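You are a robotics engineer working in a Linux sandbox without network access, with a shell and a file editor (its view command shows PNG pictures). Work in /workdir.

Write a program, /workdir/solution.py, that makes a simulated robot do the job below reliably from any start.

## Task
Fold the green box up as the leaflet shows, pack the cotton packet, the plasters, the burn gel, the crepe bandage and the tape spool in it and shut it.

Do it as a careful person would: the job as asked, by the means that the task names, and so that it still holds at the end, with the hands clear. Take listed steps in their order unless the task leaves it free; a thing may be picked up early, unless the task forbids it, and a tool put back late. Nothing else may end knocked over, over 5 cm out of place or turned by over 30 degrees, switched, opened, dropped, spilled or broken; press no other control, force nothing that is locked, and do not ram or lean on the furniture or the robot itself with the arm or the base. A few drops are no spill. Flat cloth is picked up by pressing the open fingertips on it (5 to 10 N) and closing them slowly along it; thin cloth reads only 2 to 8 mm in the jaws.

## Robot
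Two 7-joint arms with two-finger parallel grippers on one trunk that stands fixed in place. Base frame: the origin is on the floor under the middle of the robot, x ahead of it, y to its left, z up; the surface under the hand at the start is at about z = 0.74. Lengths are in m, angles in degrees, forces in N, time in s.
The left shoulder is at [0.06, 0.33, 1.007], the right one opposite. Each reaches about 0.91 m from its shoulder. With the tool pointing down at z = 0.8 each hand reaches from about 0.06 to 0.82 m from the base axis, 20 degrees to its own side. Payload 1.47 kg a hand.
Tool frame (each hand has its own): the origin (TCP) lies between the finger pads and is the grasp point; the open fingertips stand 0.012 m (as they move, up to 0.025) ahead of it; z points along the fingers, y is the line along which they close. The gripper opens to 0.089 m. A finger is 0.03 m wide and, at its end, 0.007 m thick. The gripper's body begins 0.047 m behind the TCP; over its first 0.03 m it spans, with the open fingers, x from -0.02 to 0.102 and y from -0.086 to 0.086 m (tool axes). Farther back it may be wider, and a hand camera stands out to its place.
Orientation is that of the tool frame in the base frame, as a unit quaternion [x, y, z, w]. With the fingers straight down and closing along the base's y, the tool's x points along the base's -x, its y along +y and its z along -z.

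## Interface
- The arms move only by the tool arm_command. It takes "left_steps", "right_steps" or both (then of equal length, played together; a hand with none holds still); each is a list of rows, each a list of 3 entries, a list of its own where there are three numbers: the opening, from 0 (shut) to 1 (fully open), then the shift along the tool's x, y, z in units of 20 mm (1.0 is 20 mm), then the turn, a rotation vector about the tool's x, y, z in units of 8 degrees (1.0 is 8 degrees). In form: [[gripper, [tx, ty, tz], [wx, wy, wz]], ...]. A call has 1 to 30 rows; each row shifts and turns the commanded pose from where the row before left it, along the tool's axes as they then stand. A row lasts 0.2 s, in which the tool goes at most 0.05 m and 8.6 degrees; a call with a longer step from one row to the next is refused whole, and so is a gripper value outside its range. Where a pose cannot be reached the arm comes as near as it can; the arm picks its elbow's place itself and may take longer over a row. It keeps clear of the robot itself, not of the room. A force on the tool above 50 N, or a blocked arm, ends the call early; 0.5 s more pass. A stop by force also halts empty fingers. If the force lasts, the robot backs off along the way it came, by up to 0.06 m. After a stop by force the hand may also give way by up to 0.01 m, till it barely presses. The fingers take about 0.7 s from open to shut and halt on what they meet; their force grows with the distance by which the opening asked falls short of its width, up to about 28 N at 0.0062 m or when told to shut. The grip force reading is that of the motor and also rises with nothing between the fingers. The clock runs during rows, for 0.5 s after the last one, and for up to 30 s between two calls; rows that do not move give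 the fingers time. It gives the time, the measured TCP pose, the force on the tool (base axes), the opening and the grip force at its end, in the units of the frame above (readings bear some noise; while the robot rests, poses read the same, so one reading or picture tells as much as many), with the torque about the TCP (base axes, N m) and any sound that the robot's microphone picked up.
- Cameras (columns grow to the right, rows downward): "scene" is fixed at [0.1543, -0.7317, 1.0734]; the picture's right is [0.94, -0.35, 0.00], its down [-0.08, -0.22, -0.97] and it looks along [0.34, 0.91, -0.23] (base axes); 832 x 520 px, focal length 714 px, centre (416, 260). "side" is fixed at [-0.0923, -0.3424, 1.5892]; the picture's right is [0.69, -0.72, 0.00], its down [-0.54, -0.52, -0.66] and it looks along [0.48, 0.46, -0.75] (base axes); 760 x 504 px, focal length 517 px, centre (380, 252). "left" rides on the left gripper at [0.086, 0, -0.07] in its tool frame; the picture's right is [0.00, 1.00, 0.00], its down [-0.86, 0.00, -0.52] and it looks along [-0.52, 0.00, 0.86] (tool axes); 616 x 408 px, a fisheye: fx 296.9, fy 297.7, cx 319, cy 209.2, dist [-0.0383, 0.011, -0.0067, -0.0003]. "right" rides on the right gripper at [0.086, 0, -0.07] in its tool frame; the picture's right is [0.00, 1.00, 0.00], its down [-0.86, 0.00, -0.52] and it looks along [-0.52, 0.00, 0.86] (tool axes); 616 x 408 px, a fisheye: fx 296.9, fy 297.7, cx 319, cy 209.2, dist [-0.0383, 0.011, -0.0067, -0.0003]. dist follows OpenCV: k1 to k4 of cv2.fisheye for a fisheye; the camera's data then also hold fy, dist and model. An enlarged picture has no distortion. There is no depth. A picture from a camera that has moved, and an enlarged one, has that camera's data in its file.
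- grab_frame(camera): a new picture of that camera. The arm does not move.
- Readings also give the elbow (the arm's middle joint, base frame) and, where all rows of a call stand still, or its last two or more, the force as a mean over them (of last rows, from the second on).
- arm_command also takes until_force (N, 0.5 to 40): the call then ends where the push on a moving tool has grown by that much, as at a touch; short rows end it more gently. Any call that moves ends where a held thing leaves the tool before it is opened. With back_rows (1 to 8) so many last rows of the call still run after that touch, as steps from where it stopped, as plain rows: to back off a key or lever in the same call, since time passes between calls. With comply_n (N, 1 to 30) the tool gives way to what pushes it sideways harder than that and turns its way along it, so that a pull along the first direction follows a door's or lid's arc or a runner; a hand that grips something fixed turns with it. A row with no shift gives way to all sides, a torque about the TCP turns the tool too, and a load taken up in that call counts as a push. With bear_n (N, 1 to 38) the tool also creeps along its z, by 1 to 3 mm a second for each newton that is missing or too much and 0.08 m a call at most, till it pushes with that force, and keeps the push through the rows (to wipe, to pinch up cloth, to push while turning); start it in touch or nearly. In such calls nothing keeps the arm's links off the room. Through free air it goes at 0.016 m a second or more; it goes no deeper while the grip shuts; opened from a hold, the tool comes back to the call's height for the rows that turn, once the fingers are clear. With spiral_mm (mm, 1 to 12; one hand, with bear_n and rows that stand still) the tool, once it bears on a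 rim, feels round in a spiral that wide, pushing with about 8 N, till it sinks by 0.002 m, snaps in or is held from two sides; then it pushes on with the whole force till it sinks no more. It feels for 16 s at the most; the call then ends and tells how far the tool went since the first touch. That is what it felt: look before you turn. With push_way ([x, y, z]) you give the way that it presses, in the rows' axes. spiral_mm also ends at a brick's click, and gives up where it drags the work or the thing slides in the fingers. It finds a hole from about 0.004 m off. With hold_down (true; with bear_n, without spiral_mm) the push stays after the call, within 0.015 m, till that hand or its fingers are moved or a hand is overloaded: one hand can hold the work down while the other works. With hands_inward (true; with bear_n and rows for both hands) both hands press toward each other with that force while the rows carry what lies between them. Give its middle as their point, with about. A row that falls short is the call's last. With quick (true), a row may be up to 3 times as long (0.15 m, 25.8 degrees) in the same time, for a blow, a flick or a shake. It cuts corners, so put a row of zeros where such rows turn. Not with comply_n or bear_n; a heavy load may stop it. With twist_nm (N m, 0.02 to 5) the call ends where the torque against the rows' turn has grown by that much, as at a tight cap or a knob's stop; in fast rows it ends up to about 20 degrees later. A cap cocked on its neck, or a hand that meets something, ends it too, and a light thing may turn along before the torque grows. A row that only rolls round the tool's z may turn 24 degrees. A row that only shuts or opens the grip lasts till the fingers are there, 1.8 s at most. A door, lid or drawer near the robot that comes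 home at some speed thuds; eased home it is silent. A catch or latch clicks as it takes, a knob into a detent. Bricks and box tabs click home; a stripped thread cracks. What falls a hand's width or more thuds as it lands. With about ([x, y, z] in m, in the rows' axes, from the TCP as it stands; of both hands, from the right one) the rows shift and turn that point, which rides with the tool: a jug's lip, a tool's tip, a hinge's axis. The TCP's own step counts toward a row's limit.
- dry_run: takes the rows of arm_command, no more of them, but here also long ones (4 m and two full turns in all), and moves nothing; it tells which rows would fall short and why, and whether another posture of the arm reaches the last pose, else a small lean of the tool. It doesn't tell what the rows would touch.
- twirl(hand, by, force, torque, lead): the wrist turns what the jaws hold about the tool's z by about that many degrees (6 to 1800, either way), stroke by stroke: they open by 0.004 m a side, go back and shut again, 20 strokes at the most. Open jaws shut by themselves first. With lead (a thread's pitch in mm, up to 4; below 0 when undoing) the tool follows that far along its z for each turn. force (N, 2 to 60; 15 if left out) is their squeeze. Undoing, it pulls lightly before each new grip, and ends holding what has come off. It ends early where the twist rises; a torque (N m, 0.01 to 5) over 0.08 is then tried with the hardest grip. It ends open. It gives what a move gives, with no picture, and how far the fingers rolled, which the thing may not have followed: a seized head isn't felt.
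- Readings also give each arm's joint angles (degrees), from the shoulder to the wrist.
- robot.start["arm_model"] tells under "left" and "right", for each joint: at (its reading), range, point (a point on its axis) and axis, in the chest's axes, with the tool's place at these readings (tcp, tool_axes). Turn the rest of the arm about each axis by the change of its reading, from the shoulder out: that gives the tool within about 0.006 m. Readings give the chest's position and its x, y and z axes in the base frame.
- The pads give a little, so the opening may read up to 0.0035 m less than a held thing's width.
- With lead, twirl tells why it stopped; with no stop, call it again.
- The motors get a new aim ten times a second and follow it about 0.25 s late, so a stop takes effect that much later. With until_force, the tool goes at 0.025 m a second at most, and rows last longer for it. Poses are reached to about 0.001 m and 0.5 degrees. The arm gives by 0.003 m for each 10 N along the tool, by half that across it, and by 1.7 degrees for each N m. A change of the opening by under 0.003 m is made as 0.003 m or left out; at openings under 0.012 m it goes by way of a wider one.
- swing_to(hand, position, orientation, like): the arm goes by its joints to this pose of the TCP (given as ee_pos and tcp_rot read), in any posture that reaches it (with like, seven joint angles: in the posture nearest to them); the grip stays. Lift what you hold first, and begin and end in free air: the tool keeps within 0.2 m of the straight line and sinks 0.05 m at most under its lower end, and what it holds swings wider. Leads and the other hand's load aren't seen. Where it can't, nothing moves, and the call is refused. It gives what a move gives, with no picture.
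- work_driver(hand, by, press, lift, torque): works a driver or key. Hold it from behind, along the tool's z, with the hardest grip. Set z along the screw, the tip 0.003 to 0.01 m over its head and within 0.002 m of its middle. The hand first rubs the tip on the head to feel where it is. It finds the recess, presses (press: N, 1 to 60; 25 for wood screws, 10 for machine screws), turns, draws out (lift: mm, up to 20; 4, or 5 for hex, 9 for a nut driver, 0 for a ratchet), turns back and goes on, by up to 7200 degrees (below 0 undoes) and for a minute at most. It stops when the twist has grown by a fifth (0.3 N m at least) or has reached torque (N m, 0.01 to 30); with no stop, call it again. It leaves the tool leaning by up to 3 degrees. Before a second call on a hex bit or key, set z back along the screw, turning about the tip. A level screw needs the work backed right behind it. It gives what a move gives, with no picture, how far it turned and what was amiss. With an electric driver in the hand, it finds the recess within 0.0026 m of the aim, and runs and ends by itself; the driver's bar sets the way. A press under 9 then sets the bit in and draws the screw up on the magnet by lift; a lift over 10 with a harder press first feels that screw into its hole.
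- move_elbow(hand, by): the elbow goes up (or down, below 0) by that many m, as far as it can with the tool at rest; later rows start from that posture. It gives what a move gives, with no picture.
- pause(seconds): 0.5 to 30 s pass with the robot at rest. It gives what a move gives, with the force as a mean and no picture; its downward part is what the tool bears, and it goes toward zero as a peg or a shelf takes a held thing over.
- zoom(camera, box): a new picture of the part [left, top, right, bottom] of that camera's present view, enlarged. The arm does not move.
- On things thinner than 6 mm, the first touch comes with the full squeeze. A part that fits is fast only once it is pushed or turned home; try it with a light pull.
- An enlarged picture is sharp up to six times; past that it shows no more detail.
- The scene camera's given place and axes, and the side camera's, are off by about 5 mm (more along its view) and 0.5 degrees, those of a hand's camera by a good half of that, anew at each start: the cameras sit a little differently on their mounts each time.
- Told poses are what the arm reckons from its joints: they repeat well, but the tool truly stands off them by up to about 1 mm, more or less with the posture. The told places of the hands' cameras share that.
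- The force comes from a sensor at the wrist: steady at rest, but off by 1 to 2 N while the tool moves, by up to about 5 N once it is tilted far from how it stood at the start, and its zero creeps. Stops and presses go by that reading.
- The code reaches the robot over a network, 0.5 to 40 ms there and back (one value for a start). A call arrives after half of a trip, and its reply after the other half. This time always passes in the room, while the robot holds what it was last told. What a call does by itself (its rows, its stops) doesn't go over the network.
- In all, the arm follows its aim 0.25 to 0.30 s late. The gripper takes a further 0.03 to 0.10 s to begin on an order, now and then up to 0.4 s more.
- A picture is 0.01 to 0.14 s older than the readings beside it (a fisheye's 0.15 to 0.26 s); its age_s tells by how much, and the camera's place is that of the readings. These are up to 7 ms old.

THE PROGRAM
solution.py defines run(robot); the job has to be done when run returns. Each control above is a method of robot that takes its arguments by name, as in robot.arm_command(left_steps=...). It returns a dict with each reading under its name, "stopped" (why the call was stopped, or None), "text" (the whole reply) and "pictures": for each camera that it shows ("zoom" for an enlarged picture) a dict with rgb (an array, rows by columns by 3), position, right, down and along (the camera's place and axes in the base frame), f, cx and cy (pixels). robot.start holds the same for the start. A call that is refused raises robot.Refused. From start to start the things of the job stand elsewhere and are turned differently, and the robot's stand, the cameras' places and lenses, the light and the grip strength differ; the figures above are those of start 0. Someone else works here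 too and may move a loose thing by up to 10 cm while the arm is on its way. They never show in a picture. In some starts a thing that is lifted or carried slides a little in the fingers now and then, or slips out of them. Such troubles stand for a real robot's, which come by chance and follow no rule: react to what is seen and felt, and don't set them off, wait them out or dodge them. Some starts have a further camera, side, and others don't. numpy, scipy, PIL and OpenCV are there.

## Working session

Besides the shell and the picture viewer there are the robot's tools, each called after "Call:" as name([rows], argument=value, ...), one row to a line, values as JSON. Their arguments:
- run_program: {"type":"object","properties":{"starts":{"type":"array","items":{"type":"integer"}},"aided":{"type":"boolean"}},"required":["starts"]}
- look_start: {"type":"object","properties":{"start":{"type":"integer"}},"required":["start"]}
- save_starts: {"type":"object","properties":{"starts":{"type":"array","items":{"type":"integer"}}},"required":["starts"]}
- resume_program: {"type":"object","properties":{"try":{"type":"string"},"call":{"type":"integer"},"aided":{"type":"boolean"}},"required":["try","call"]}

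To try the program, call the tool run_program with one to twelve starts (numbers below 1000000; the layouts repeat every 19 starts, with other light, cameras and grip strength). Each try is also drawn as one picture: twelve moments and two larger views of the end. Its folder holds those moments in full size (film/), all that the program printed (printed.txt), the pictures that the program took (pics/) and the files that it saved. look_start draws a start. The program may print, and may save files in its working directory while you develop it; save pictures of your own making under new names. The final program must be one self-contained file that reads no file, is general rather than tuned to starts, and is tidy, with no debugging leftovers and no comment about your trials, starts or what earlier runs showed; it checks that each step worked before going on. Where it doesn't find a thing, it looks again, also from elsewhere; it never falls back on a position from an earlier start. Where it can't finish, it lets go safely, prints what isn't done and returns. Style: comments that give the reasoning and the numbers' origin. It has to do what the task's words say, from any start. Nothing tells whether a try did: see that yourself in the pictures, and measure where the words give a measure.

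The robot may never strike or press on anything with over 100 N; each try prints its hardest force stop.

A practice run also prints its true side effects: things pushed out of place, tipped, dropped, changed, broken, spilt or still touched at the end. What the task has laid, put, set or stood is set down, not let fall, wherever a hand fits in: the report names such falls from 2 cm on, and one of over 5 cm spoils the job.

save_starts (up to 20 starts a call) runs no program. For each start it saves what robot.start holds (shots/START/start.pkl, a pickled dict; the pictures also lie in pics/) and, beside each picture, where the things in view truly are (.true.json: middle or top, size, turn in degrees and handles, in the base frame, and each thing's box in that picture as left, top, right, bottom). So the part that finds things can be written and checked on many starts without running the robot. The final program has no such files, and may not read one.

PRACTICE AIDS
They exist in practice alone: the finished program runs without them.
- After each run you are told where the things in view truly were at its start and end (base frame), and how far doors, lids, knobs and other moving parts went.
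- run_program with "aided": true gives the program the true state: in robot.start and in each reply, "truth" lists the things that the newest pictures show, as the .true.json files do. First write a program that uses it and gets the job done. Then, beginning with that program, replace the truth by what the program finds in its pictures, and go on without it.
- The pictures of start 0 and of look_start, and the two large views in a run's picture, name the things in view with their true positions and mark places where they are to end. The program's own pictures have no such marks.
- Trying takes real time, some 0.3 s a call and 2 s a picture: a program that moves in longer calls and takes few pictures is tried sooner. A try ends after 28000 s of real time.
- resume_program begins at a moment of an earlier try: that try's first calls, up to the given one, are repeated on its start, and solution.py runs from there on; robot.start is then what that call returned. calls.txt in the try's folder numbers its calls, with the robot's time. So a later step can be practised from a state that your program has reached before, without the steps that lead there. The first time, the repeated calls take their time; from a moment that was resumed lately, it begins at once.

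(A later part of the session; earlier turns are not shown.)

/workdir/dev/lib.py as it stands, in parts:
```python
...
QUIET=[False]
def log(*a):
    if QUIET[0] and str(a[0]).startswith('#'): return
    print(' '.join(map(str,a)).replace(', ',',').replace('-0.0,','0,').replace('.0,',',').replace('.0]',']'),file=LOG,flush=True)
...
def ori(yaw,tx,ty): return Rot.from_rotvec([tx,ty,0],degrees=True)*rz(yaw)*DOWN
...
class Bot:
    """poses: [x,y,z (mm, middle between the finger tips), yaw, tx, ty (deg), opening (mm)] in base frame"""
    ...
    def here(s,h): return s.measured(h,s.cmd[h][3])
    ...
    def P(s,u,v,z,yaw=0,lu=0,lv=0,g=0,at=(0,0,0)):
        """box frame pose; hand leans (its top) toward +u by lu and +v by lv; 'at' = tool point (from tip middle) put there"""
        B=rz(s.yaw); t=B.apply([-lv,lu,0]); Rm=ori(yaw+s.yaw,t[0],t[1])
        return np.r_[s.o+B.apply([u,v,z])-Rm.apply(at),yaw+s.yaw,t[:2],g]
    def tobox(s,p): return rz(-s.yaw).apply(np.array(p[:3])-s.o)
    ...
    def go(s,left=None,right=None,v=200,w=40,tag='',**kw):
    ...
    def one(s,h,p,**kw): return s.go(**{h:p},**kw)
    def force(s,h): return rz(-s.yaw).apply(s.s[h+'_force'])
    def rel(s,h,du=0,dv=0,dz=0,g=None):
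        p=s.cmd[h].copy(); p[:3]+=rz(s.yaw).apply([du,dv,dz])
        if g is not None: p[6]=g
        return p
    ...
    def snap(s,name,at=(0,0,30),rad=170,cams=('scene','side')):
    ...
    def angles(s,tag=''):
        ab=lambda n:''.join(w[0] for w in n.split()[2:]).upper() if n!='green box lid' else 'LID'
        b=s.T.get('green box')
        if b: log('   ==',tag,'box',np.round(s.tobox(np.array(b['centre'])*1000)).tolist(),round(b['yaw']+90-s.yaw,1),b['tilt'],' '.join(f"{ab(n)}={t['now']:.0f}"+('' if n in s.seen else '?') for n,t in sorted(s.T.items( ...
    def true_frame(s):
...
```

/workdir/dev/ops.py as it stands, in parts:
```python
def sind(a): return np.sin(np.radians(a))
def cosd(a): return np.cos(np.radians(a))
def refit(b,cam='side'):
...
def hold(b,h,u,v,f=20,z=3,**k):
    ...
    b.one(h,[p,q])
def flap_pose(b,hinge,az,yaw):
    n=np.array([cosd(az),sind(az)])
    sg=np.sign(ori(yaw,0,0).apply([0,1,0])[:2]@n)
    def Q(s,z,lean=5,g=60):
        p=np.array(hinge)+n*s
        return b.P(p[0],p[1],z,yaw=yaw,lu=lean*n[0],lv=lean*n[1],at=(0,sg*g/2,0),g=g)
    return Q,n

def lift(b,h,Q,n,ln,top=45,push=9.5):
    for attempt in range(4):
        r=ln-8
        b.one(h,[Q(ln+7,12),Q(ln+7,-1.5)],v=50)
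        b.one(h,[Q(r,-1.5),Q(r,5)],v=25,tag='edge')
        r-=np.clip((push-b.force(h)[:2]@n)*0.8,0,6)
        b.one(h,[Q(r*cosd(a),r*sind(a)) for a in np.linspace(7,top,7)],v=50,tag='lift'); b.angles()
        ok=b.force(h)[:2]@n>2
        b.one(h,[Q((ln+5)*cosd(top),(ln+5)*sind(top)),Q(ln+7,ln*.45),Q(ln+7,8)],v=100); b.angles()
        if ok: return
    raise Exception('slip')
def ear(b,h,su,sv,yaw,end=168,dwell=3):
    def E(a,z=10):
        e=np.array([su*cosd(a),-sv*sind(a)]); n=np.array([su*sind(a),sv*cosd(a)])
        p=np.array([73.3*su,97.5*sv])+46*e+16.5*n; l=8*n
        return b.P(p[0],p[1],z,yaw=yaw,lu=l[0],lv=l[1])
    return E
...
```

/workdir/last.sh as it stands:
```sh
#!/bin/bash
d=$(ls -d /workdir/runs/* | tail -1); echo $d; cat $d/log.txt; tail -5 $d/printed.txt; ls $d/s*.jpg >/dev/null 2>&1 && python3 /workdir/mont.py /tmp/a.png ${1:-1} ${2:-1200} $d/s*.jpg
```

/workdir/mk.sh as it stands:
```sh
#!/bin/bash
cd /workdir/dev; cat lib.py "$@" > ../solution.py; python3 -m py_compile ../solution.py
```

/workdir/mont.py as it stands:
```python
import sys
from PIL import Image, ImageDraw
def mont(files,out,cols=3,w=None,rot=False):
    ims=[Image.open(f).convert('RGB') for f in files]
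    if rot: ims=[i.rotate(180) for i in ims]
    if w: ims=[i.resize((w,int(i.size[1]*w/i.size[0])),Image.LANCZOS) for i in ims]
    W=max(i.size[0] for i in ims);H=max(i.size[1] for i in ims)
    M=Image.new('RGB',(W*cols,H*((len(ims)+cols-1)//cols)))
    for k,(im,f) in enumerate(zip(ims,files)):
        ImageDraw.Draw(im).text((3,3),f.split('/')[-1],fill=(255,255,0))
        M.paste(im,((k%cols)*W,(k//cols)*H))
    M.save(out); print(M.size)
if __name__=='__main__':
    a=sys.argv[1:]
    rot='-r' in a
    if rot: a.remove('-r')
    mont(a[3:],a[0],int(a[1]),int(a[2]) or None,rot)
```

Call:
resume_program(try="015_start0", call=58, aided=true)

```text
start 0: the program ran to its end; ended at 137 s after 36 calls; force stops 0; side effects: aid box is still touched; picture: runs/017_start0/film.png
truly, at the start (base frame, m): green box middle [0.381, 0.213, 0.741], turned -107.0 degrees; cotton packet middle [0.455, -0.082, 0.761], turned -82.0 degrees; green box inside top [0.383, 0.213, 0.743], turned -107.0 degrees; plasters middle [0.373, -0.172, 0.759], turned -96.0 degrees; burn gel middle [0.265, -0.123, 0.76], turned -86.0 degrees; crepe bandage middle [0.455, -0.178, 0.761], turned -90.0 degrees; tape spool middle [0.358, -0.074, 0.758], turned -90.0 degrees; goods board middle [0.363, -0.124, 0.744], turned -90.0 degrees; green box back wall middle [0.48, 0.183, 0.741], turned to -0.0 degrees (shut 90.0, open 0.0); green box left side middle [0.418, 0.331, 0.741], turned to 0.0 degrees (shut 90.0, open 0.0); green box front wall middle [0.283, 0.244, 0.741], turned to -0.0 degrees (shut 90.0, open 0.0); green box right side middle [0.345, 0.095, 0.741], turned to 0.0 degrees (shut 90.0, open 0.0); green box left back ear middle [0.516, 0.3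, 0.741], turned to 0.0 degrees (shut 90.0, open 0.0); green box right back ear middle [0.443, 0.065, 0.741], turned to 0.0 degrees (shut 90.0, open 0.0); green box wall top middle [0.254, 0.253, 0.741], turned to -0.0 degrees (shut 90.0, open 0.0); green box right lid wing middle [0.544, 0.045, 0.741], turned to 0.0 degrees (shut 90.0, open 0.0)
truly, at the end (base frame, m): green box middle [0.409, 0.202, 0.741], turned -102.0 degrees; cotton packet middle [0.455, -0.082, 0.761], turned -82.0 degrees; green box inside top [0.411, 0.202, 0.743], turned -102.0 degrees; plasters middle [0.373, -0.172, 0.759], turned -96.0 degrees; burn gel middle [0.265, -0.123, 0.76], turned -86.0 degrees; crepe bandage middle [0.455, -0.178, 0.761], turned -90.0 degrees; tape spool middle [0.358, -0.074, 0.758], turned -90.0 degrees; green box inner wall middle [0.251, 0.237, 0.742], turned to 0.8 degrees (shut 90.0, open 0.0); green box wall top middle [0.279, 0.231, 0.742], turned to 0.6 degrees (shut 90.0, open 0.0); green box back wall middle [0.51, 0.18, 0.741], turned to 0.0 degrees (shut 90.0, open 0.0); green box front wall middle [0.308, 0.224, 0.741], turned to -0.0 degrees (shut 90.0, open 0.0); green box left back ear middle [0.532, 0.281, 0.767], turned to -1.1 degrees (shut 90.0, open 0.0); green box left side middle [0.432, 0.303, 0.767], turned to 75.2 degrees (shut 90.0, open 0.0); green box left front ear middle [0.35, 0.292, 0.775], turned to 82.0 degrees (shut 90.0, open 0.0); green box right front ear middle [0.319, 0.143, 0.776], turned to 85.5 degrees (shut 90.0, open 0.0); green box right back ear middle [0.487, 0.077, 0.767], turned to -1.1 degrees (shut 90.0, open 0.0)
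truly, parts that move: green box back wall turns from 90 (shut) to 0 (open) degrees: -0 at the start, -0 to -0 on the way, 0 at the end; green box left side turns from 90 (shut) to 0 (open) degrees: 0 at the start, 0 to 75.2 on the way, 75.2 at the end; green box front wall turns from 90 (shut) to 0 (open) degrees: -0 at the start, -0 to 6.8 on the way, -0 at the end; green box right side turns from 90 (shut) to 0 (open) degrees: 0 at the start, 0 to 72.2 on the way, 72.2 at the end; green box left back ear turns from 90 (shut) to 0 (open) degrees: 0 at the start, -1.1 to 0 on the way, -1.1 at the end; green box right back ear turns from 90 (shut) to 0 (open) degrees: 0 at the start, -1.1 to 0 on the way, -1.1 at the end; green box wall top turns from 90 (shut) to 0 (open) degrees: -0 at the start, -0 to 4.1 on the way, 0.6 at the end; green box right lid wing turns from 90 (shut) to 0 (open) degrees: 0 at the start, 0 to 0 on the way, 0 at the end
```

```bash
cd /workdir && ./last.sh 1 1200
```

```text
/workdir/runs/017_start0
frame [406.6,203,740] -12.9
hold left 7 [45.8,24.8,7.8] [-2.2,-0.3,19.5]
down [-165.3,-0.4,2.7] [-0.4,-0.9,1.9] 0.0603 [0,0,-0] 0.0 [32,57.4,56,91.8,-57.9,63.3,-151.3]
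in [-155.4,-0.1,2.5] [-6.1,0.5,1.4] 0.0612 [0,0,-0] 0.0 [30.9,57.6,55.9,91.7,-57.7,63,-152.8]
0 [-155.2,-0.4,2.8] [-5.6,0.1,-0.3] 0.0612 [0.2,0,-0] 0.4 [30.9,57.5,56,91.6,-57.6,63.1,-152.8]
2 [-155.2,-0.9,4.3] [-5.9,0.1,-0.4] 0.0612 [0.8,0.1,0] 1.7 [30.9,57.4,56,91.7,-57.5,63.3,-152.8]
4 [-154.6,-0.6,6.9] [-6.1,-0.8,-0.6] 0.0612 [1.5,0.8,0.6] 4.3 [30.8,57.2,56.2,91.6,-57.3,63.6,-153.1]
6 [-154.3,-0.7,8.6] [-6.3,-1.1,-0.4] 0.0612 [2,1.3,1.1] 6.2 [30.7,57,56.3,91.6,-57.1,63.7,-153.2]
8 [-154.1,-1,10.7] [-5.3,-1.1,-0.5] 0.0612 [2.7,1.7,1.4] 8.2 [30.7,56.8,56.4,91.6,-57,63.9,-153.3]
10 [-153.9,-0.8,13.3] [-4.6,-0.3,-0.1] 0.0612 [3.5,2.2,1.9] 10.7 [30.6,56.5,56.6,91.6,-56.8,64,-153.3]
12 [-153.9,-0.5,14.5] [-4.7,-1.2,-0.7] 0.0612 [3.8,2.5,2.2] 11.9 [30.6,56.5,56.6,91.5,-56.6,64.2,-153.5]
14 [-153.2,-0.8,17.1] [-4.6,0.4,-0.6] 0.0612 [4.7,3.1,2.7] 14.7 [30.4,56.2,56.8,91.6,-56.5,64.3,-153.5]
16 [-153,-0.5,18.8] [-4.5,0.6,-0.4] 0.0612 [5.2,3.5,3.1] 16.4 [30.3,56,56.9,91.6,-56.4,64.4,-153.6]
18 [-152.6,-0.8,20.6] [-4.7,0.9,-0.6] 0.0612 [5.7,4,3.5] 18.2 [30.2,55.9,57.1,91.6,-56.2,64.6,-153.7]
down [-166,0.3,2.2] [-0.8,-1.9,4.5] 0.0609 [0,0.7,0.8] 1.4 [31.7,58,56.6,91.7,-58.7,63.6,-151.1]
in [-154.5,1,2.3] [-3.8,-0.7,4.6] 0.0612 [0,0.7,0.8] 1.4 [30.5,58.2,56.6,91.4,-58.4,63.3,-152.7]
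0 [-154,0,3.2] [-4.5,1.3,-0.7] 0.0609 [0.4,0.7,0.8] 2.2 [30.6,58,56.6,91.5,-58.3,63.6,-152.6]
2 [-153.8,-0.2,5.1] [-4.2,1.3,-0.5] 0.0609 [1.3,0.7,0.8] 3.9 [30.5,57.7,56.7,91.6,-58.2,63.7,-152.6]
4 [-153.9,-0.1,6.4] [-4.5,0.3,-0.7] 0.0609 [2,0.7,0.8] 5.3 [30.5,57.7,56.8,91.5,-58.1,63.9,-152.8]
6 [-153.7,-0.4,9.2] [-4.6,0.2,-0.7] 0.0609 [3,1.3,1] 8.0 [30.4,57.4,56.9,91.5,-57.9,64.1,-152.9]
8 [-153.5,-0.2,10.5] [-4.2,0.1,-0.6] 0.0609 [3.4,1.6,1.3] 9.4 [30.3,57.3,57,91.5,-57.7,64.3,-153]
10 [-153.2,0,13.3] [-4.2,-0.2,-0.8] 0.0609 [4.2,2.2,1.8] 12.0 [30.2,57,57.2,91.5,-57.5,64.5,-153.2]
12 [-153.1,-0.1,14.9] [-4.1,-0.3,-0.7] 0.0609 [4.7,2.6,2.2] 13.7 [30.2,56.9,57.3,91.5,-57.4,64.6,-153.3]
14 [-152.8,-0.1,17.5] [-3.8,0,-0.5] 0.0609 [5.5,3.2,2.7] 16.3 [30.1,56.7,57.5,91.5,-57.2,64.8,-153.4]
16 [-152.1,-0.1,19] [-4,0,-0.6] 0.0609 [6,3.5,3] 17.9 [30,56.5,57.6,91.4,-57,64.9,-153.5]
18 [-151.5,-0.1,21.4] [-3.9,0.2,-0.8] 0.0609 [6.8,4.1,3.5] 20.5 [29.9,56.3,57.7,91.4,-56.8,65.1,-153.6]
15 every row is in reach
25 right hand would fall short: row 1 (row 1: the arm would meet the other arm; short by 0.005 m and 10.0 degrees; no clear posture reaches the last pose from here; it does with the tool turned by [-7,12,-5] degrees about the base axes)
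35 right hand would fall short: row 1 (row 1: the arm would meet the other arm; short by 0.011 m and 21.0 degrees; no clear posture reaches the last pose from here; it does with the tool turned by [7,29,0] degrees about the base axes)
```

```bash
cd /workdir && cat > dev/e3.py <<'E'
def run(robot):
    b=Bot(robot); refit(b); P=b.P
    Q,n=flap_pose(b,(-77,0),180,90)
    k=dict(yaw=180,lu=22,lv=15)
    QUIET[0]=True
    b.go(b.rel(L,dz=80),b.rel(R,dz=60))
    b.go(P(-60,80,90,yaw=180),P(0,-150,90,yaw=90))
    b.go(P(50,60,90,**k),P(-195,-150,90,yaw=90,g=60))
    b.go([P(50,25,90,**k),P(50,25,20,**k)],[Q(118,70),Q(118,15)])
    hold(b,L,50,25,**k)
    QUIET[0]=False
    b.one(R,[Q(118,12),Q(118,-1.5)],v=50)
    b.one(R,[Q(103,-1.5),Q(102,14)],v=12,tag='edge'); b.angles()
    def A(a):
        r=np.interp(a,[8,25,45],[103,103,109]); d=np.interp(a,[25,70],[0,15]); l=np.interp(a,[8,30,70],[5,15,20])
        return Q(r*cosd(a)-d*sind(l),r*sind(a)-d*cosd(l),l)
    b.one(R,[A(a) for a in (12,16,20,25)],v=25,w=10); b.angles()
    b.one(R,[A(a) for a in (30,40,50)],v=50); b.angles()
    b.one(R,[A(a) for a in (60,70,80,90)],v=50); b.snap('up',at=(-60,0,50),rad=130)
    b.one(R,[A(70),A(50),Q(110,60,15)],v=100); b.angles('rel')
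    def I(u,z,lean,g): return P(u,0,z,yaw=90,lu=-lean,g=g,at=(0,-g/2,0))
    log(ori(90,0,0).apply([0,1,0]))
    b.one(R,I(-195,60,15,0))
    b.one(R,[I(-77-92*cosd(a)-8*sind(a),1.5+92*sind(a)-8*cosd(a),20,0) for a in (35,50,65,80,90)],v=60); b.snap('up',at=(-60,0,50),rad=130)
    def C(t,d,o,lean,g): return I(-75+d*sind(t)-o*cosd(t),55+d*cosd(t)+o*sind(t),lean,g)
    b.one(R,[C(20,38,8,20,0),C(40,38,7,20,0)],v=40); b.angles()
    b.one(R,[C(60,38,6,20,0),C(80,40,5,20,0)],v=40); b.snap('roll',at=(-60,0,50),rad=130)
E
./mk.sh ops.py e3.py
```

```text
(no output)
```

Call:
resume_program(try="015_start0", call=58, aided=true)

```text
start 0: the program crashed; ended at 129 s after 18 calls; force stops 0; side effects: aid box is still touched; picture: runs/018_start0/film.png
truly, at the start (base frame, m): green box middle [0.381, 0.213, 0.741], turned -107.0 degrees; cotton packet middle [0.455, -0.082, 0.761], turned -82.0 degrees; green box inside top [0.383, 0.213, 0.743], turned -107.0 degrees; plasters middle [0.373, -0.172, 0.759], turned -96.0 degrees; burn gel middle [0.265, -0.123, 0.76], turned -86.0 degrees; crepe bandage middle [0.455, -0.178, 0.761], turned -90.0 degrees; tape spool middle [0.358, -0.074, 0.758], turned -90.0 degrees; goods board middle [0.363, -0.124, 0.744], turned -90.0 degrees; green box back wall middle [0.48, 0.183, 0.741], turned to -0.0 degrees (shut 90.0, open 0.0); green box left side middle [0.418, 0.331, 0.741], turned to 0.0 degrees (shut 90.0, open 0.0); green box front wall middle [0.283, 0.244, 0.741], turned to -0.0 degrees (shut 90.0, open 0.0); green box right side middle [0.345, 0.095, 0.741], turned to 0.0 degrees (shut 90.0, open 0.0); green box left back ear middle [0.516, 0.3, 0.741], turned to 0.0 degrees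 (shut 90.0, open 0.0); green box right back ear middle [0.443, 0.065, 0.741], turned to 0.0 degrees (shut 90.0, open 0.0); green box wall top middle [0.254, 0.253, 0.741], turned to -0.0 degrees (shut 90.0, open 0.0); green box right lid wing middle [0.544, 0.045, 0.741], turned to 0.0 degrees (shut 90.0, open 0.0)
truly, at the end (base frame, m): green box middle [0.408, 0.203, 0.741], turned -103.0 degrees; cotton packet middle [0.455, -0.082, 0.761], turned -82.0 degrees; green box inside top [0.41, 0.202, 0.743], turned -103.0 degrees; plasters middle [0.373, -0.172, 0.759], turned -96.0 degrees; burn gel middle [0.265, -0.123, 0.76], turned -86.0 degrees; crepe bandage middle [0.455, -0.178, 0.761], turned -90.0 degrees; tape spool middle [0.358, -0.074, 0.758], turned -90.0 degrees; green box back wall middle [0.509, 0.18, 0.741], turned to 0.0 degrees (shut 90.0, open 0.0); green box left back ear middle [0.531, 0.281, 0.767], turned to -1.1 degrees (shut 90.0, open 0.0); green box left side middle [0.431, 0.303, 0.767], turned to 75.2 degrees (shut 90.0, open 0.0); green box wall top middle [0.278, 0.232, 0.742], turned to -0.1 degrees (shut 90.0, open 0.0); green box inner wall middle [0.249, 0.238, 0.742], turned to 0.0 degrees (shut 90.0, open 0.0); green box front wall middle [0.307, 0.225, 0.742], turned to 0.2 degrees (shut 90.0, open 0.0); green box left front ear middle [0.349, 0.293, 0.775], turned to 82.0 degrees (shut 90.0, open 0.0); green box right front ear middle [0.318, 0.144, 0.776], turned to 85.4 degrees (shut 90.0, open 0.0); green box right back ear middle [0.485, 0.078, 0.767], turned to -1.1 degrees (shut 90.0, open 0.0)
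truly, parts that move: green box back wall turns from 90 (shut) to 0 (open) degrees: -0 at the start, -0 to -0 on the way, 0 at the end; green box left side turns from 90 (shut) to 0 (open) degrees: 0 at the start, 0 to 75.2 on the way, 75.2 at the end; green box front wall turns from 90 (shut) to 0 (open) degrees: -0 at the start, -0 to 4 on the way, 0.2 at the end; green box right side turns from 90 (shut) to 0 (open) degrees: 0 at the start, 0 to 72.2 on the way, 72.2 at the end; green box left back ear turns from 90 (shut) to 0 (open) degrees: 0 at the start, -1.1 to 0 on the way, -1.1 at the end; green box right back ear turns from 90 (shut) to 0 (open) degrees: 0 at the start, -1.1 to 0 on the way, -1.1 at the end; green box wall top turns from 90 (shut) to 0 (open) degrees: -0 at the start, -0.1 to 3.1 on the way, -0.1 at the end; green box right lid wing turns from 90 (shut) to 0 (open) degrees: 0 at the start, 0 to 0 on the way, 0 at the end
Traceback (most recent call last):
  File "solution.py", line 210, in run
    b.one(R,[A(70),A(50),Q(110,60,15)],v=100); b.angles('rel')
    ~~~~~^^^^^^^^^^^^^^^^^^^^^^^^^^^^^^^^^^^^
  File "solution.py", line 95, in one
    def one(s,h,p,**kw): return s.go(**{h:p},**kw)
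                                ~~~~^^^^^^^^^^^^^^
  File "solution.py", line 91, in go
    if any('out of reach' in k for k in s.s): raise Stop('reach')
                                              ^^^^^^^^^^^^^^^^^^^
<run_path>.Stop: reach
```

```bash
cd /workdir && ./last.sh 1 1200
```

```text
/workdir/runs/018_start0
frame [406.6,203,740] -12.9
hold left 8 [49.8,24.7,7.9] [-0.9,-0.6,18.7]
#9  t=117.0 R[-165.1,-0.3,2.8] F[0.3,-1.2,2.6] g60.3 err[0,-0.3,1.7,0.2]  
#10 edge t=120.4 R[-154,-0.8,15.9] F[-6.1,-1.1,-0.5] g61.2 err[-4.9,-0.8,-0.7,0.4]  
   ==  box [1,0,1] -0.1 0 FW=4 IW=3 LBE=-1 LFE=82 LS=75 RBE=-1 RFE=86 RS=72? WT=3
#11  t=122.6 R[-142.5,-0.3,50.7] F[-1.2,0.2,-0.5] g60.0 err[-1.4,-0.3,0.6,0.2]  
   ==  box [1,0,1] -0.1 0 LBE=-1 LFE=82 LS=75 RBE=-1 RFE=85 RS=72?
#12  t=124.9 R[-116.3,0.6,84.2] F[-0.6,0.2,-0.9] g60.0  
   ==  box [1,0,1] -0.1 0 LBE=-1 LFE=82 LS=75 RBE=-1 RFE=85 RS=72?
#13  t=127.0 R[-44,0.3,105.1] F[-0.2,0.1,-1.1] g60.0  
   == up box [1,0,1] -0.1 0 LBE=-1 LFE=82 LS=75 RBE=-1 RFE=85 RS=72
#18  t=129.2 R[-136.5,0.1,76.8] F[-0.1,0,-0.9] g60.0 err[21.5,0.1,9,1.3]  {'right hand out of reach,approached as far as the arm can': 'row 6 (row 6: the arm would meet the other arm; short by 0.009 m and 1.0 degrees)'}
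                                ~~~~^^^^^^^^^^^^^^
  File "solution.py", line 91, in go
    if any('out of reach' in k for k in s.s): raise Stop('reach')
                                              ^^^^^^^^^^^^^^^^^^^
<run_path>.Stop: reach
(1200, 386)
```

View /tmp/a.png

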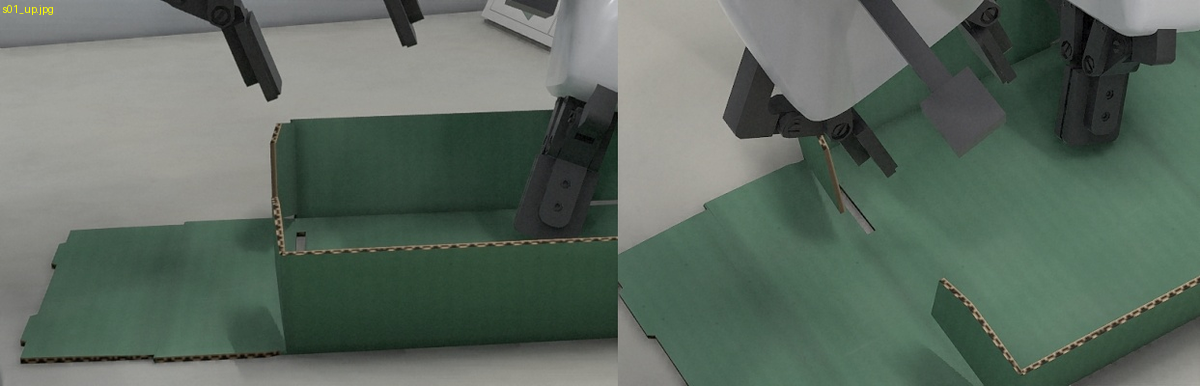

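```bash
cd /workdir && cat > dev/e3.py <<'E'
def run(robot):
    b=Bot(robot); refit(b); P=b.P
    Q,n=flap_pose(b,(-77,0),180,90)
    QUIET[0]=True
    def st(tag):
        A=[b.T['green box '+n]['now'] for n in ('front wall','wall top','inner wall')]
        e=np.radians(A)@[111,58.5,51]
        log(tag,np.round(b.tobox(b.here(R)),1).tolist(),np.round(b.force(R),1).tolist(),b.s['right_grip_width'],round(e,1),b.s['right_elbow'],b.s['clock'],np.round(b.tobox(np.array(b.T['green box']['centre'])*1000))[0])
    def Z(z,l=5): return Q(np.sqrt(103**2-z*z),z,l)
    def seq(z0,z1,step): return [Z(z) for z in np.arange(z0+step,z1+0.1,step)]
    T={'v12':seq(5,25,2.5),'v25':seq(5,25,5),'v50':seq(5,25,10),'zero+v50':[Z(5),Z(5)]+seq(5,25,10),'ramp':[Z(6),Z(8),Z(12),Z(18),Z(25)],
       'rot':[Z(z,5+(z-5)*.4) for z in np.arange(7.5,26,2.5)],'v12long':seq(5,35,1.25)}
    for k,path in T.items():
        refit(b,None)
        b.one(R,[Q(118,12),Q(118,-1.5)],v=50)
        b.one(R,[Q(103,-1.5),Z(5)],v=12); st(k)
        b.one(R,path); st('   ->')
        b.one(R,[Q(120,25),Q(120,15)],v=60)
        b.one(R,[Q(100,25),Q(100,-1),Q(100,12)],v=60)
E
./mk.sh ops.py e3.py
```

```text
(no output)
```

Call:
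resume_program(try="018_start0", call=66, aided=true)

```text
start 0: the program ran to its end; ended at 182 s after 36 calls; force stops 0; side effects: aid box is still touched; picture: runs/019_start0/film.png
truly, at the start (base frame, m): green box middle [0.381, 0.213, 0.741], turned -107.0 degrees; cotton packet middle [0.455, -0.082, 0.761], turned -82.0 degrees; green box inside top [0.383, 0.213, 0.743], turned -107.0 degrees; plasters middle [0.373, -0.172, 0.759], turned -96.0 degrees; burn gel middle [0.265, -0.123, 0.76], turned -86.0 degrees; crepe bandage middle [0.455, -0.178, 0.761], turned -90.0 degrees; tape spool middle [0.358, -0.074, 0.758], turned -90.0 degrees; goods board middle [0.363, -0.124, 0.744], turned -90.0 degrees; green box back wall middle [0.48, 0.183, 0.741], turned to -0.0 degrees (shut 90.0, open 0.0); green box left side middle [0.418, 0.331, 0.741], turned to 0.0 degrees (shut 90.0, open 0.0); green box front wall middle [0.283, 0.244, 0.741], turned to -0.0 degrees (shut 90.0, open 0.0); green box right side middle [0.345, 0.095, 0.741], turned to 0.0 degrees (shut 90.0, open 0.0); green box left back ear middle [0.516, 0.3, 0.741], turned to 0.0 degrees (shut 90.0, open 0.0); green box right back ear middle [0.443, 0.065, 0.741], turned to 0.0 degrees (shut 90.0, open 0.0); green box wall top middle [0.254, 0.253, 0.741], turned to -0.0 degrees (shut 90.0, open 0.0); green box right lid wing middle [0.544, 0.045, 0.741], turned to 0.0 degrees (shut 90.0, open 0.0)
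truly, at the end (base frame, m): green box middle [0.409, 0.203, 0.741], turned -102.0 degrees; cotton packet middle [0.455, -0.082, 0.761], turned -82.0 degrees; green box inside top [0.41, 0.202, 0.743], turned -102.0 degrees; plasters middle [0.373, -0.172, 0.759], turned -96.0 degrees; burn gel middle [0.265, -0.123, 0.76], turned -86.0 degrees; crepe bandage middle [0.455, -0.178, 0.761], turned -90.0 degrees; tape spool middle [0.358, -0.074, 0.758], turned -90.0 degrees; green box inner wall middle [0.25, 0.237, 0.742], turned to 0.0 degrees (shut 90.0, open 0.0); green box wall top middle [0.279, 0.231, 0.742], turned to -0.0 degrees (shut 90.0, open 0.0); green box front wall middle [0.308, 0.224, 0.742], turned to 0.0 degrees (shut 90.0, open 0.0); green box back wall middle [0.51, 0.181, 0.741], turned to 0.0 degrees (shut 90.0, open 0.0); green box left back ear middle [0.531, 0.282, 0.767], turned to -1.1 degrees (shut 90.0, open 0.0); green box left side middle [0.431, 0.304, 0.767], turned to 75.2 degrees (shut 90.0, open 0.0); green box left front ear middle [0.349, 0.292, 0.775], turned to 82.0 degrees (shut 90.0, open 0.0); green box right front ear middle [0.319, 0.144, 0.776], turned to 85.4 degrees (shut 90.0, open 0.0); green box right back ear middle [0.487, 0.078, 0.767], turned to -1.1 degrees (shut 90.0, open 0.0)
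truly, parts that move: green box back wall turns from 90 (shut) to 0 (open) degrees: -0 at the start, -0 to -0 on the way, 0 at the end; green box left side turns from 90 (shut) to 0 (open) degrees: 0 at the start, 0 to 75.2 on the way, 75.2 at the end; green box front wall turns from 90 (shut) to 0 (open) degrees: -0 at the start, -0 to 7.9 on the way, 0 at the end; green box right side turns from 90 (shut) to 0 (open) degrees: 0 at the start, 0 to 72.2 on the way, 72.2 at the end; green box left back ear turns from 90 (shut) to 0 (open) degrees: 0 at the start, -1.1 to 0 on the way, -1.1 at the end; green box right back ear turns from 90 (shut) to 0 (open) degrees: 0 at the start, -1.1 to 0 on the way, -1.1 at the end; green box wall top turns from 90 (shut) to 0 (open) degrees: -0 at the start, -0.1 to 5.5 on the way, -0 at the end; green box right lid wing turns from 90 (shut) to 0 (open) degrees: 0 at the start, 0 to 0 on the way, 0 at the end
```

```bash
cd /workdir && ./last.sh 1 1200
```

```text
/workdir/runs/019_start0
frame [407.1,203,740] -12.9
frame [407.1,203,740] -12.9
v12 [-155.8,0,6.3] [-5.2,0.4,-0.4] 0.0612 4.2 [0.263,-0.1589,1.1408] 119.7 -0.0
   -> [-152.4,-0.3,27.3] [-4.4,0.4,-0.6] 0.0609 25.1 [0.264,-0.1649,1.1479] 121.8 1.0
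frame [408.1,202.7,740] -12.5
v25 [-155.6,-0.2,7.5] [-5.9,0.5,-0.4] 0.0612 5.0 [0.2641,-0.161,1.1421] 128.9 0.0
   -> [-152.8,0.3,26.6] [-4.4,-2.3,-0.6] 0.0609 24.3 [0.262,-0.165,1.1501] 130.2 0.0
frame [408.3,202.5,740] -12.4
v50 [-156,0.5,7.1] [-5.3,-0.1,-0.7] 0.0612 4.7 [0.2639,-0.1611,1.1422] 137.4 1.0
   -> [-153,1.2,26.6] [-3.9,-1.1,-0.8] 0.0609 23.9 [0.2619,-0.1651,1.1501] 138.4 1.0
frame [408.6,202.5,740] -12.4
zero+v50 [-155.8,-0.2,7.3] [-6.1,0.8,-0.3] 0.0612 4.6 [0.2649,-0.161,1.1419] 145.4 0.0
   -> [-153,0.6,26.2] [-3.9,-0.8,-0.5] 0.0609 23.9 [0.262,-0.1651,1.1499] 146.7 0.0
frame [409,202.2,740] -12.0
ramp [-156.3,0.1,7.7] [-5.8,0.8,-0.9] 0.0612 5.2 [0.2651,-0.1619,1.1421] 153.9 0.0
   -> [-153.5,1.9,26.9] [-3.4,-0.8,-0.4] 0.0609 24.5 [0.2621,-0.164,1.15] 155.5 -0.0
frame [409.1,202.7,740] -12.5
rot [-156.3,0.3,7.3] [-5.3,0.9,-0.4] 0.0612 4.8 [0.266,-0.161,1.1401] 162.7 -0.0
   -> [-153.8,1.6,31.6] [-0.2,0.3,-0.9] 0.06 0.9 [0.2438,-0.1519,1.1591] 165.6 -0.0
frame [408.9,202.7,740] -12.2
v12long [-156.5,0,7.1] [-4.8,0.5,-0.4] 0.0612 4.5 [0.2633,-0.1599,1.143] 173.3 0.0
   -> [-149.3,2.5,37.8] [-0.6,0.4,-0.5] 0.06 0.8 [0.262,-0.1672,1.153] 178.7 0.0
```

```bash
cd /workdir && python3 - <<'E'
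s=open('dev/ops.py').read()
a=s.index('def flap_pose'); c=s.index('def ear(')
s=s[:a]+'''def flap_pose(b,hinge,az,yaw):
    n=np.array([cosd(az),sind(az)]); t=np.array([-n[1],n[0]])
    sg=np.sign(ori(yaw,0,0).apply([0,1,0])[:2]@n)
    def Q(s,z,lean=3,g=60,side=0):
        p=np.array(hinge)+n*s; l=lean*n+side*t
        return b.P(p[0],p[1],z,yaw=yaw,lu=l[0],lv=l[1],at=(0,sg*g/2,0),g=g)
    return Q,n

def lift(b,h,Q,n,ln,top=40,push=11):
    for attempt in range(4):
        r=ln-7
        b.one(h,[Q(ln+7,12),Q(ln+7,-1.5),Q(r,-1.5),Q(r,2)],v=40,tag='edge')
        ok=True; a=0
        for a1 in np.r_[np.degrees(4/ln),np.linspace(0,top,5)[1:]]:
            F=b.force(h); f=F[:2]@n*cosd(a)+F[2]*sind(a)
            if f<2: ok=False; break
            r=max(ln-24,r-np.clip((push-f)*0.6,-2,5)); a=a1
            b.one(h,Q(r*cosd(a),r*sind(a)),v=40,tag=f'lift {a:.0f} r{r:.1f}'); b.angles()
        ok=ok and b.force(h)[:2]@n>2
        b.one(h,[Q((ln+7)*cosd(a),(ln+7)*sind(a)),Q(ln+7,ln*sind(a)*.6),Q(ln+7,8)],v=100); b.angles()
        if ok: return
    raise Exception('slip')
'''+s[c:]
open('dev/ops.py','w').write(s)
s=open('dev/lib.py').read()
s=s.replace("""for n,t in sorted(s.T.items()) if 'now' in t and abs(t['now'])>0.5))""","""for n,t in sorted(s.T.items()) if 'now' in t and (abs(t['now']-s.la.get(n,0))>0.6 or tag and abs(t['now'])>1.5)))
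        s.la={n:t['now'] for n,t in s.T.items() if 'now' in t}""").replace("s.n=0;","s.n=0; s.la={};")
open('dev/lib.py','w').write(s)
E
cat > dev/e3.py <<'E'
def run(robot):
    b=Bot(robot); refit(b); P=b.P
    Q,n=flap_pose(b,(-77,-10),180,90)
    lift(b,R,Q,n,111,top=26,push=10)
    def I(u,z,lean,g,lv=0): return P(u,-10,z,yaw=90,lu=-lean,lv=lv,g=g,at=(0,-g/2,0))
    def A(a):
        r=np.interp(a,[8,25,45],[105,105,109]); d=np.interp(a,[8,25,70],[10,10,18]); l=np.interp(a,[8,30,70],[12,15,20])
        return Q(r*cosd(a)-d*sind(l),r*sind(a)-d*cosd(l),l,side=np.interp(a,[8,30],[0,8]))
    b.one(R,[Q(118,4,12)]+[A(a) for a in (8,12,16,20,25)],v=40); b.angles()
    b.one(R,[A(a) for a in (30,40,50)],v=50); b.angles()
    b.one(R,[A(a) for a in (60,70,80,90)],v=50); b.snap('up',at=(-60,0,50),rad=130)
    b.one(R,[A(70),A(50),Q(105,55,12,side=8)],v=100); b.angles('rel')
    b.one(R,I(-185,50,12,0,-8))
    b.one(R,[I(-77-92*cosd(a)-8*sind(a),1.5+92*sind(a)-8*cosd(a),l,0,lv) for a,l,lv in ((35,15,-8),(50,18,-8),(65,20,-8),(80,20,-4),(90,20,0))],v=60); b.angles()
    def C(t,d,o,lean,g): return I(-75+d*sind(t)-o*cosd(t),55+d*cosd(t)+o*sind(t),lean,g)
    b.one(R,[C(20,38,8,20,0),C(40,38,7,20,0)],v=40); b.angles()
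    b.one(R,[C(60,38,6,20,0),C(80,40,5,20,0)],v=40); b.snap('roll',at=(-60,0,50),rad=130)
E
./mk.sh ops.py e3.py
```

```text
(no output)
```

Call:
resume_program(try="018_start0", call=66, aided=true)

```text
start 0: the program crashed; ended at 135 s after 17 calls; force stops 0; side effects: aid box is still touched; picture: runs/020_start0/film.png
truly, at the start (base frame, m): green box middle [0.381, 0.213, 0.741], turned -107.0 degrees; cotton packet middle [0.455, -0.082, 0.761], turned -82.0 degrees; green box inside top [0.383, 0.213, 0.743], turned -107.0 degrees; plasters middle [0.373, -0.172, 0.759], turned -96.0 degrees; burn gel middle [0.265, -0.123, 0.76], turned -86.0 degrees; crepe bandage middle [0.455, -0.178, 0.761], turned -90.0 degrees; tape spool middle [0.358, -0.074, 0.758], turned -90.0 degrees; goods board middle [0.363, -0.124, 0.744], turned -90.0 degrees; green box back wall middle [0.48, 0.183, 0.741], turned to -0.0 degrees (shut 90.0, open 0.0); green box left side middle [0.418, 0.331, 0.741], turned to 0.0 degrees (shut 90.0, open 0.0); green box front wall middle [0.283, 0.244, 0.741], turned to -0.0 degrees (shut 90.0, open 0.0); green box right side middle [0.345, 0.095, 0.741], turned to 0.0 degrees (shut 90.0, open 0.0); green box left back ear middle [0.516, 0.3, 0.741], turned to 0.0 degrees (shut 90.0, open 0.0); green box right back ear middle [0.443, 0.065, 0.741], turned to 0.0 degrees (shut 90.0, open 0.0); green box wall top middle [0.254, 0.253, 0.741], turned to -0.0 degrees (shut 90.0, open 0.0); green box right lid wing middle [0.544, 0.045, 0.741], turned to 0.0 degrees (shut 90.0, open 0.0)
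truly, at the end (base frame, m): green box middle [0.408, 0.203, 0.741], turned -103.0 degrees; cotton packet middle [0.455, -0.082, 0.761], turned -82.0 degrees; green box inside top [0.41, 0.203, 0.743], turned -103.0 degrees; plasters middle [0.373, -0.172, 0.759], turned -96.0 degrees; burn gel middle [0.265, -0.123, 0.76], turned -86.0 degrees; crepe bandage middle [0.455, -0.178, 0.761], turned -90.0 degrees; tape spool middle [0.358, -0.074, 0.758], turned -90.0 degrees; green box back wall middle [0.509, 0.18, 0.742], turned to 0.0 degrees (shut 90.0, open 0.0); green box inner wall middle [0.25, 0.238, 0.742], turned to -0.1 degrees (shut 90.0, open 0.0); green box wall top middle [0.279, 0.232, 0.742], turned to -0.3 degrees (shut 90.0, open 0.0); green box left back ear middle [0.531, 0.282, 0.767], turned to -1.1 degrees (shut 90.0, open 0.0); green box left side middle [0.431, 0.304, 0.767], turned to 75.2 degrees (shut 90.0, open 0.0); green box front wall middle [0.308, 0.225, 0.742], turned to 0.3 degrees (shut 90.0, open 0.0); green box right front ear middle [0.318, 0.144, 0.776], turned to 85.4 degrees (shut 90.0, open 0.0); green box left front ear middle [0.35, 0.293, 0.775], turned to 82.0 degrees (shut 90.0, open 0.0); green box right back ear middle [0.486, 0.078, 0.767], turned to -1.1 degrees (shut 90.0, open 0.0)
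truly, parts that move: green box back wall turns from 90 (shut) to 0 (open) degrees: -0 at the start, -0 to -0 on the way, 0 at the end; green box left side turns from 90 (shut) to 0 (open) degrees: 0 at the start, 0 to 75.2 on the way, 75.2 at the end; green box front wall turns from 90 (shut) to 0 (open) degrees: -0 at the start, -0 to 10.2 on the way, 0.3 at the end; green box right side turns from 90 (shut) to 0 (open) degrees: 0 at the start, 0 to 72.2 on the way, 72.2 at the end; green box left back ear turns from 90 (shut) to 0 (open) degrees: 0 at the start, -1.1 to 0 on the way, -1.1 at the end; green box right back ear turns from 90 (shut) to 0 (open) degrees: 0 at the start, -1.1 to 0 on the way, -1.1 at the end; green box wall top turns from 90 (shut) to 0 (open) degrees: -0 at the start, -0.3 to 14.1 on the way, -0.3 at the end; green box right lid wing turns from 90 (shut) to 0 (open) degrees: 0 at the start, 0 to 0 on the way, 0 at the end
Traceback (most recent call last):
  File "solution.py", line 207, in run
    b.one(R,I(-185,50,12,0,-8))
    ~~~~~^^^^^^^^^^^^^^^^^^^^^^
  File "solution.py", line 95, in one
    def one(s,h,p,**kw): return s.go(**{h:p},**kw)
                                ~~~~^^^^^^^^^^^^^^
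  File "solution.py", line 91, in go
    if any('out of reach' in k for k in s.s): raise Stop('reach')
                                              ^^^^^^^^^^^^^^^^^^^
<run_path>.Stop: reach
```

```bash
cd /workdir && ./last.sh 1 1200
```

```text
/workdir/runs/020_start0
frame [407.1,203,740] -12.9
#2 edge t=117.9 L[50,24.5,7.8] F[0,-0.6,17.9] g0.0 R[-155.9,-10.3,3.2] F[-4.9,0.6,-0.5] g61.2 err[-4.9,-0.3,-0.3,0.4]  
#3 lift 2 r100.9 t=118.7 R[-154.9,-10.2,4.2] F[-7.7,-1,-0.3] g61.5 err[-7.1,-0.2,-1,0.6]  
   ==  box [1,0,1] -0.1 0 FW=1 LBE=-1 LFE=82 LS=75 RBE=-1 RFE=86
#4 lift 6 r99.5 t=119.4 R[-153.6,-10.3,11.9] F[-8.6,-1.1,0.4] g61.5 err[-7.7,-0.3,-0.9,0.6]  
   ==  box [2,0,1] -0.1 0 FW=3 IW=3 WT=3
#5 lift 13 r98.6 t=120.4 R[-150.9,-10.5,22.9] F[-8.6,-1.5,0.5] g61.5 err[-7.8,-0.5,-0.8,0.6]  
   ==  box [2,0,1] -0.1 0 FW=5 IW=6 WT=7
#6 lift 20 r97.7 t=121.3 R[-147.2,-10.4,34.2] F[-8.3,-1.6,1.1] g61.5 err[-8,-0.4,0,0.6]  
   ==  box [2,0,1] -0.1 0 FW=8 IW=10 WT=10
#7 lift 26 r96.6 t=122.3 R[-141.8,-10.3,44.2] F[-8.7,-1.9,1.6] g62.1 err[-7.9,-0.3,0.3,0.6]  
   ==  box [2,0,1] -0.1 0 FW=10 IW=13 WT=14
#8  t=124.0 R[-165.5,-10.2,8.9] F[-0.2,0.3,-0.2] g60.0  
   ==  box [2,0,1] -0.1 0 FW=0 IW=-0 WT=-0
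#9  t=126.8 R[-140.7,-10.4,42.1] F[0,0.2,-1.1] g60.0  
   ==  box [2,0,1] -0.1 0 
#10  t=128.3 R[-114.5,-10.8,78.6] F[-0.2,0.3,-1.2] g60.0  
   ==  box [2,0,1] -0.1 0 
#11  t=131.2 R[-43.5,-10.6,101.2] F[-0.5,0.1,-1.3] g60.0  
   == up box [2,0,1] -0.1 0 LFE=82 LS=75 RFE=85 RS=72
#16  t=133.6 R[-153.4,-10.4,61.3] F[-0.1,0.1,-0.8] g60.0  
   == rel box [2,0,1] -0.1 0 LFE=82 LS=75 RFE=85 RS=72?
#17  t=134.8 R[-159.4,-9.2,55.9] F[-0.5,-0.2,-0.9] g0.0 err[25.6,0.8,5.9,0.3]  {'right hand out of reach,approached as far as the arm can': 'row 1 (row 1: the arm would meet the other arm; short by 0.027 m and 0.0 degrees)'}
                                ~~~~^^^^^^^^^^^^^^
  File "solution.py", line 91, in go
    if any('out of reach' in k for k in s.s): raise Stop('reach')
                                              ^^^^^^^^^^^^^^^^^^^
<run_path>.Stop: reach
(1200, 386)
```

View /tmp/a.png

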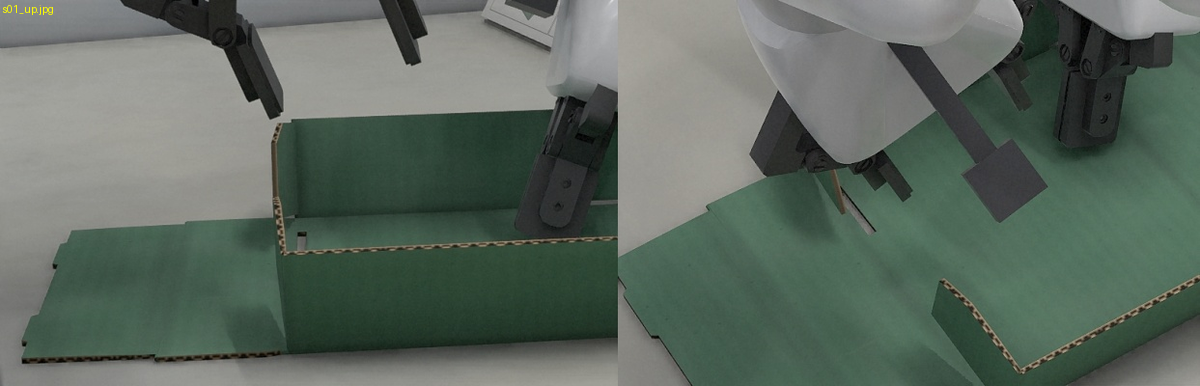

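```bash
cd /workdir && python3 - <<'E'
s=open('dev/ops.py').read()
s=s.replace('''        ok=ok and b.force(h)[:2]@n>2
''','''        if ok and b.force(h)[:2]@n>2: return r
''').replace('''        if ok: return
''','')
open('dev/ops.py','w').write(s)
E
cat > dev/e3.py <<'E'
def run(robot):
    b=Bot(robot); refit(b); P=b.P
    Q,n=flap_pose(b,(-77,-10),180,90)
    QUIET[0]=True
    r=lift(b,R,Q,n,111,top=26,push=10)
    QUIET[0]=False
    def I(u,z,lean,g,lv=0): return P(u,-10,z,yaw=90,lu=-lean,lv=lv,g=g,at=(0,-g/2,0))
    def A(a):
        d=np.interp(a,[26,40,70],[0,3,10]); l=np.interp(a,[26,45,70],[3,15,20])
        return Q(r*cosd(a),r*sind(a)-d,l)
    for a in (35,45,55,70,85):
        b.one(R,[A(a-5),A(a)],v=40,w=15); b.angles()
    b.snap('up',at=(-60,0,50),rad=130)
    b.one(R,Q(-10,85,20),v=40); b.angles()
    b.one(R,Q(-25,78,15),v=40); b.angles()
    b.one(R,Q(-35,68,8,g=40),v=40); b.angles()
    b.one(R,Q(-38,58,0,g=30),v=40); b.snap('roll',at=(-60,0,50),rad=130)
    b.one(R,Q(-38,58,0,g=0),v=40); b.angles()
E
./mk.sh ops.py e3.py
```

```text
(no output)
```

Call:
resume_program(try="018_start0", call=66, aided=true)

```text
start 0: the program ran to its end; ended at 135 s after 23 calls; force stops 0; side effects: aid box is still touched; picture: runs/021_start0/film.png
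truly, at the start (base frame, m): green box middle [0.381, 0.213, 0.741], turned -107.0 degrees; cotton packet middle [0.455, -0.082, 0.761], turned -82.0 degrees; green box inside top [0.383, 0.213, 0.743], turned -107.0 degrees; plasters middle [0.373, -0.172, 0.759], turned -96.0 degrees; burn gel middle [0.265, -0.123, 0.76], turned -86.0 degrees; crepe bandage middle [0.455, -0.178, 0.761], turned -90.0 degrees; tape spool middle [0.358, -0.074, 0.758], turned -90.0 degrees; goods board middle [0.363, -0.124, 0.744], turned -90.0 degrees; green box back wall middle [0.48, 0.183, 0.741], turned to -0.0 degrees (shut 90.0, open 0.0); green box left side middle [0.418, 0.331, 0.741], turned to 0.0 degrees (shut 90.0, open 0.0); green box front wall middle [0.283, 0.244, 0.741], turned to -0.0 degrees (shut 90.0, open 0.0); green box right side middle [0.345, 0.095, 0.741], turned to 0.0 degrees (shut 90.0, open 0.0); green box left back ear middle [0.516, 0.3, 0.741], turned to 0.0 degrees (shut 90.0, open 0.0); green box right back ear middle [0.443, 0.065, 0.741], turned to 0.0 degrees (shut 90.0, open 0.0); green box wall top middle [0.254, 0.253, 0.741], turned to -0.0 degrees (shut 90.0, open 0.0); green box right lid wing middle [0.544, 0.045, 0.741], turned to 0.0 degrees (shut 90.0, open 0.0)
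truly, at the end (base frame, m): green box middle [0.409, 0.203, 0.741], turned -103.0 degrees; cotton packet middle [0.455, -0.082, 0.761], turned -82.0 degrees; green box inside top [0.41, 0.202, 0.743], turned -103.0 degrees; plasters middle [0.373, -0.172, 0.759], turned -96.0 degrees; burn gel middle [0.265, -0.123, 0.76], turned -86.0 degrees; crepe bandage middle [0.455, -0.178, 0.761], turned -90.0 degrees; tape spool middle [0.358, -0.074, 0.758], turned -90.0 degrees; green box back wall middle [0.51, 0.18, 0.741], turned to 0.0 degrees (shut 90.0, open 0.0); green box left back ear middle [0.531, 0.282, 0.767], turned to -1.1 degrees (shut 90.0, open 0.0); green box right front ear middle [0.318, 0.144, 0.776], turned to 85.4 degrees (shut 90.0, open 0.0); green box left side middle [0.431, 0.304, 0.767], turned to 75.2 degrees (shut 90.0, open 0.0); green box front wall middle [0.308, 0.225, 0.742], turned to 0.2 degrees (shut 90.0, open 0.0); green box left front ear middle [0.35, 0.293, 0.775], turned to 82.0 degrees (shut 90.0, open 0.0); green box right side middle [0.386, 0.101, 0.767], turned to 72.2 degrees (shut 90.0, open 0.0); green box wall top middle [0.279, 0.232, 0.742], turned to 4.6 degrees (shut 90.0, open 0.0); green box right back ear middle [0.486, 0.078, 0.767], turned to -1.1 degrees (shut 90.0, open 0.0)
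truly, parts that move: green box back wall turns from 90 (shut) to 0 (open) degrees: -0 at the start, -0 to -0 on the way, 0 at the end; green box left side turns from 90 (shut) to 0 (open) degrees: 0 at the start, 0 to 75.2 on the way, 75.2 at the end; green box front wall turns from 90 (shut) to 0 (open) degrees: -0 at the start, -0 to 11.9 on the way, 0.2 at the end; green box right side turns from 90 (shut) to 0 (open) degrees: 0 at the start, 0 to 72.2 on the way, 72.2 at the end; green box left back ear turns from 90 (shut) to 0 (open) degrees: 0 at the start, -1.1 to 0 on the way, -1.1 at the end; green box right back ear turns from 90 (shut) to 0 (open) degrees: 0 at the start, -1.1 to 0 on the way, -1.1 at the end; green box wall top turns from 90 (shut) to 0 (open) degrees: -0 at the start, -0 to 22.9 on the way, 4.6 at the end; green box right lid wing turns from 90 (shut) to 0 (open) degrees: 0 at the start, 0 to 0 on the way, 0 at the end
```

```bash
cd /workdir && ./last.sh 1 1200
```

```text
/workdir/runs/021_start0
frame [407.1,203,740] -12.9
   ==  box [1,0,1] -0.1 0 FW=1 LBE=-1 LFE=82 LS=75 RBE=-1 RFE=86 WT=1
   ==  box [2,-1,1] -0.1 0 FW=3 IW=3 WT=3
   ==  box [2,-1,1] -0.1 0 FW=5 IW=7 WT=7
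   ==  box [2,-1,1] -0.1 0 FW=8 IW=10 WT=10
   ==  box [2,-1,1] -0.1 0 FW=10 IW=13 WT=14
#8  t=123.4 R[-132.4,-9.8,58.9] F[-6.4,-0.3,1.9] g61.5 err[-5.6,0.2,0.7,0.6]  
   ==  box [2,0,1] -0.1 0 FW=12 IW=15 WT=23
#9  t=125.0 R[-116.5,-10.2,72.1] F[-0.5,0.2,-0.7] g60.0  
   ==  box [2,0,1] -0.1 0 FW=0 IW=-2 WT=5
#10  t=125.9 R[-104,-9.7,81.4] F[-0.6,0.6,-0.9] g60.0  
   ==  box [2,0,1] -0.1 0 
#11  t=127.3 R[-82,-10,90.5] F[-0.6,0.3,-1.1] g60.0  
   ==  box [2,0,1] -0.1 0 
#12  t=128.8 R[-57.2,-10.5,96.9] F[-0.1,0.2,-0.9] g60.0  
   ==  box [2,0,1] -0.1 0 RS=72
   == up box [2,0,1] -0.1 0 IW=-2? LFE=82 LS=75 RFE=85 RS=72 WT=5
#17  t=130.2 R[-39,-10.3,94.8] F[-0.4,-0.1,-1.1] g60.0  
   ==  box [2,0,1] -0.1 0 
#18  t=131.4 R[-23.5,-10,85] F[-0.2,0.5,-0.8] g60.0  
   ==  box [2,0,1] -0.1 0 
#19  t=133.1 R[-22.5,-9.8,69.5] F[-0.1,0.3,-0.5] g39.9 err[-0.3,0.2,-1.3,0.2]  
   ==  box [2,0,1] -0.1 0 
CLEARANCE  3
#20  t=134.1 R[-24.6,-10.5,56.7] F[-0.3,0.1,-0.1] g30.0 err[-0.6,-0.5,-1.3,0.2]  
   == roll box [2,0,1] -0.1 0 IW=-2? LFE=82 LS=75 RFE=85 RS=72 WT=5
CLEARANCE  12
#23  t=135.2 R[-39.6,-10.5,56.2] F[0,0.2,0] g0.0 err[-0.6,-0.5,-1.8,0.1]  
   ==  box [2,0,1] -0.1 0 
(1200, 772)
```

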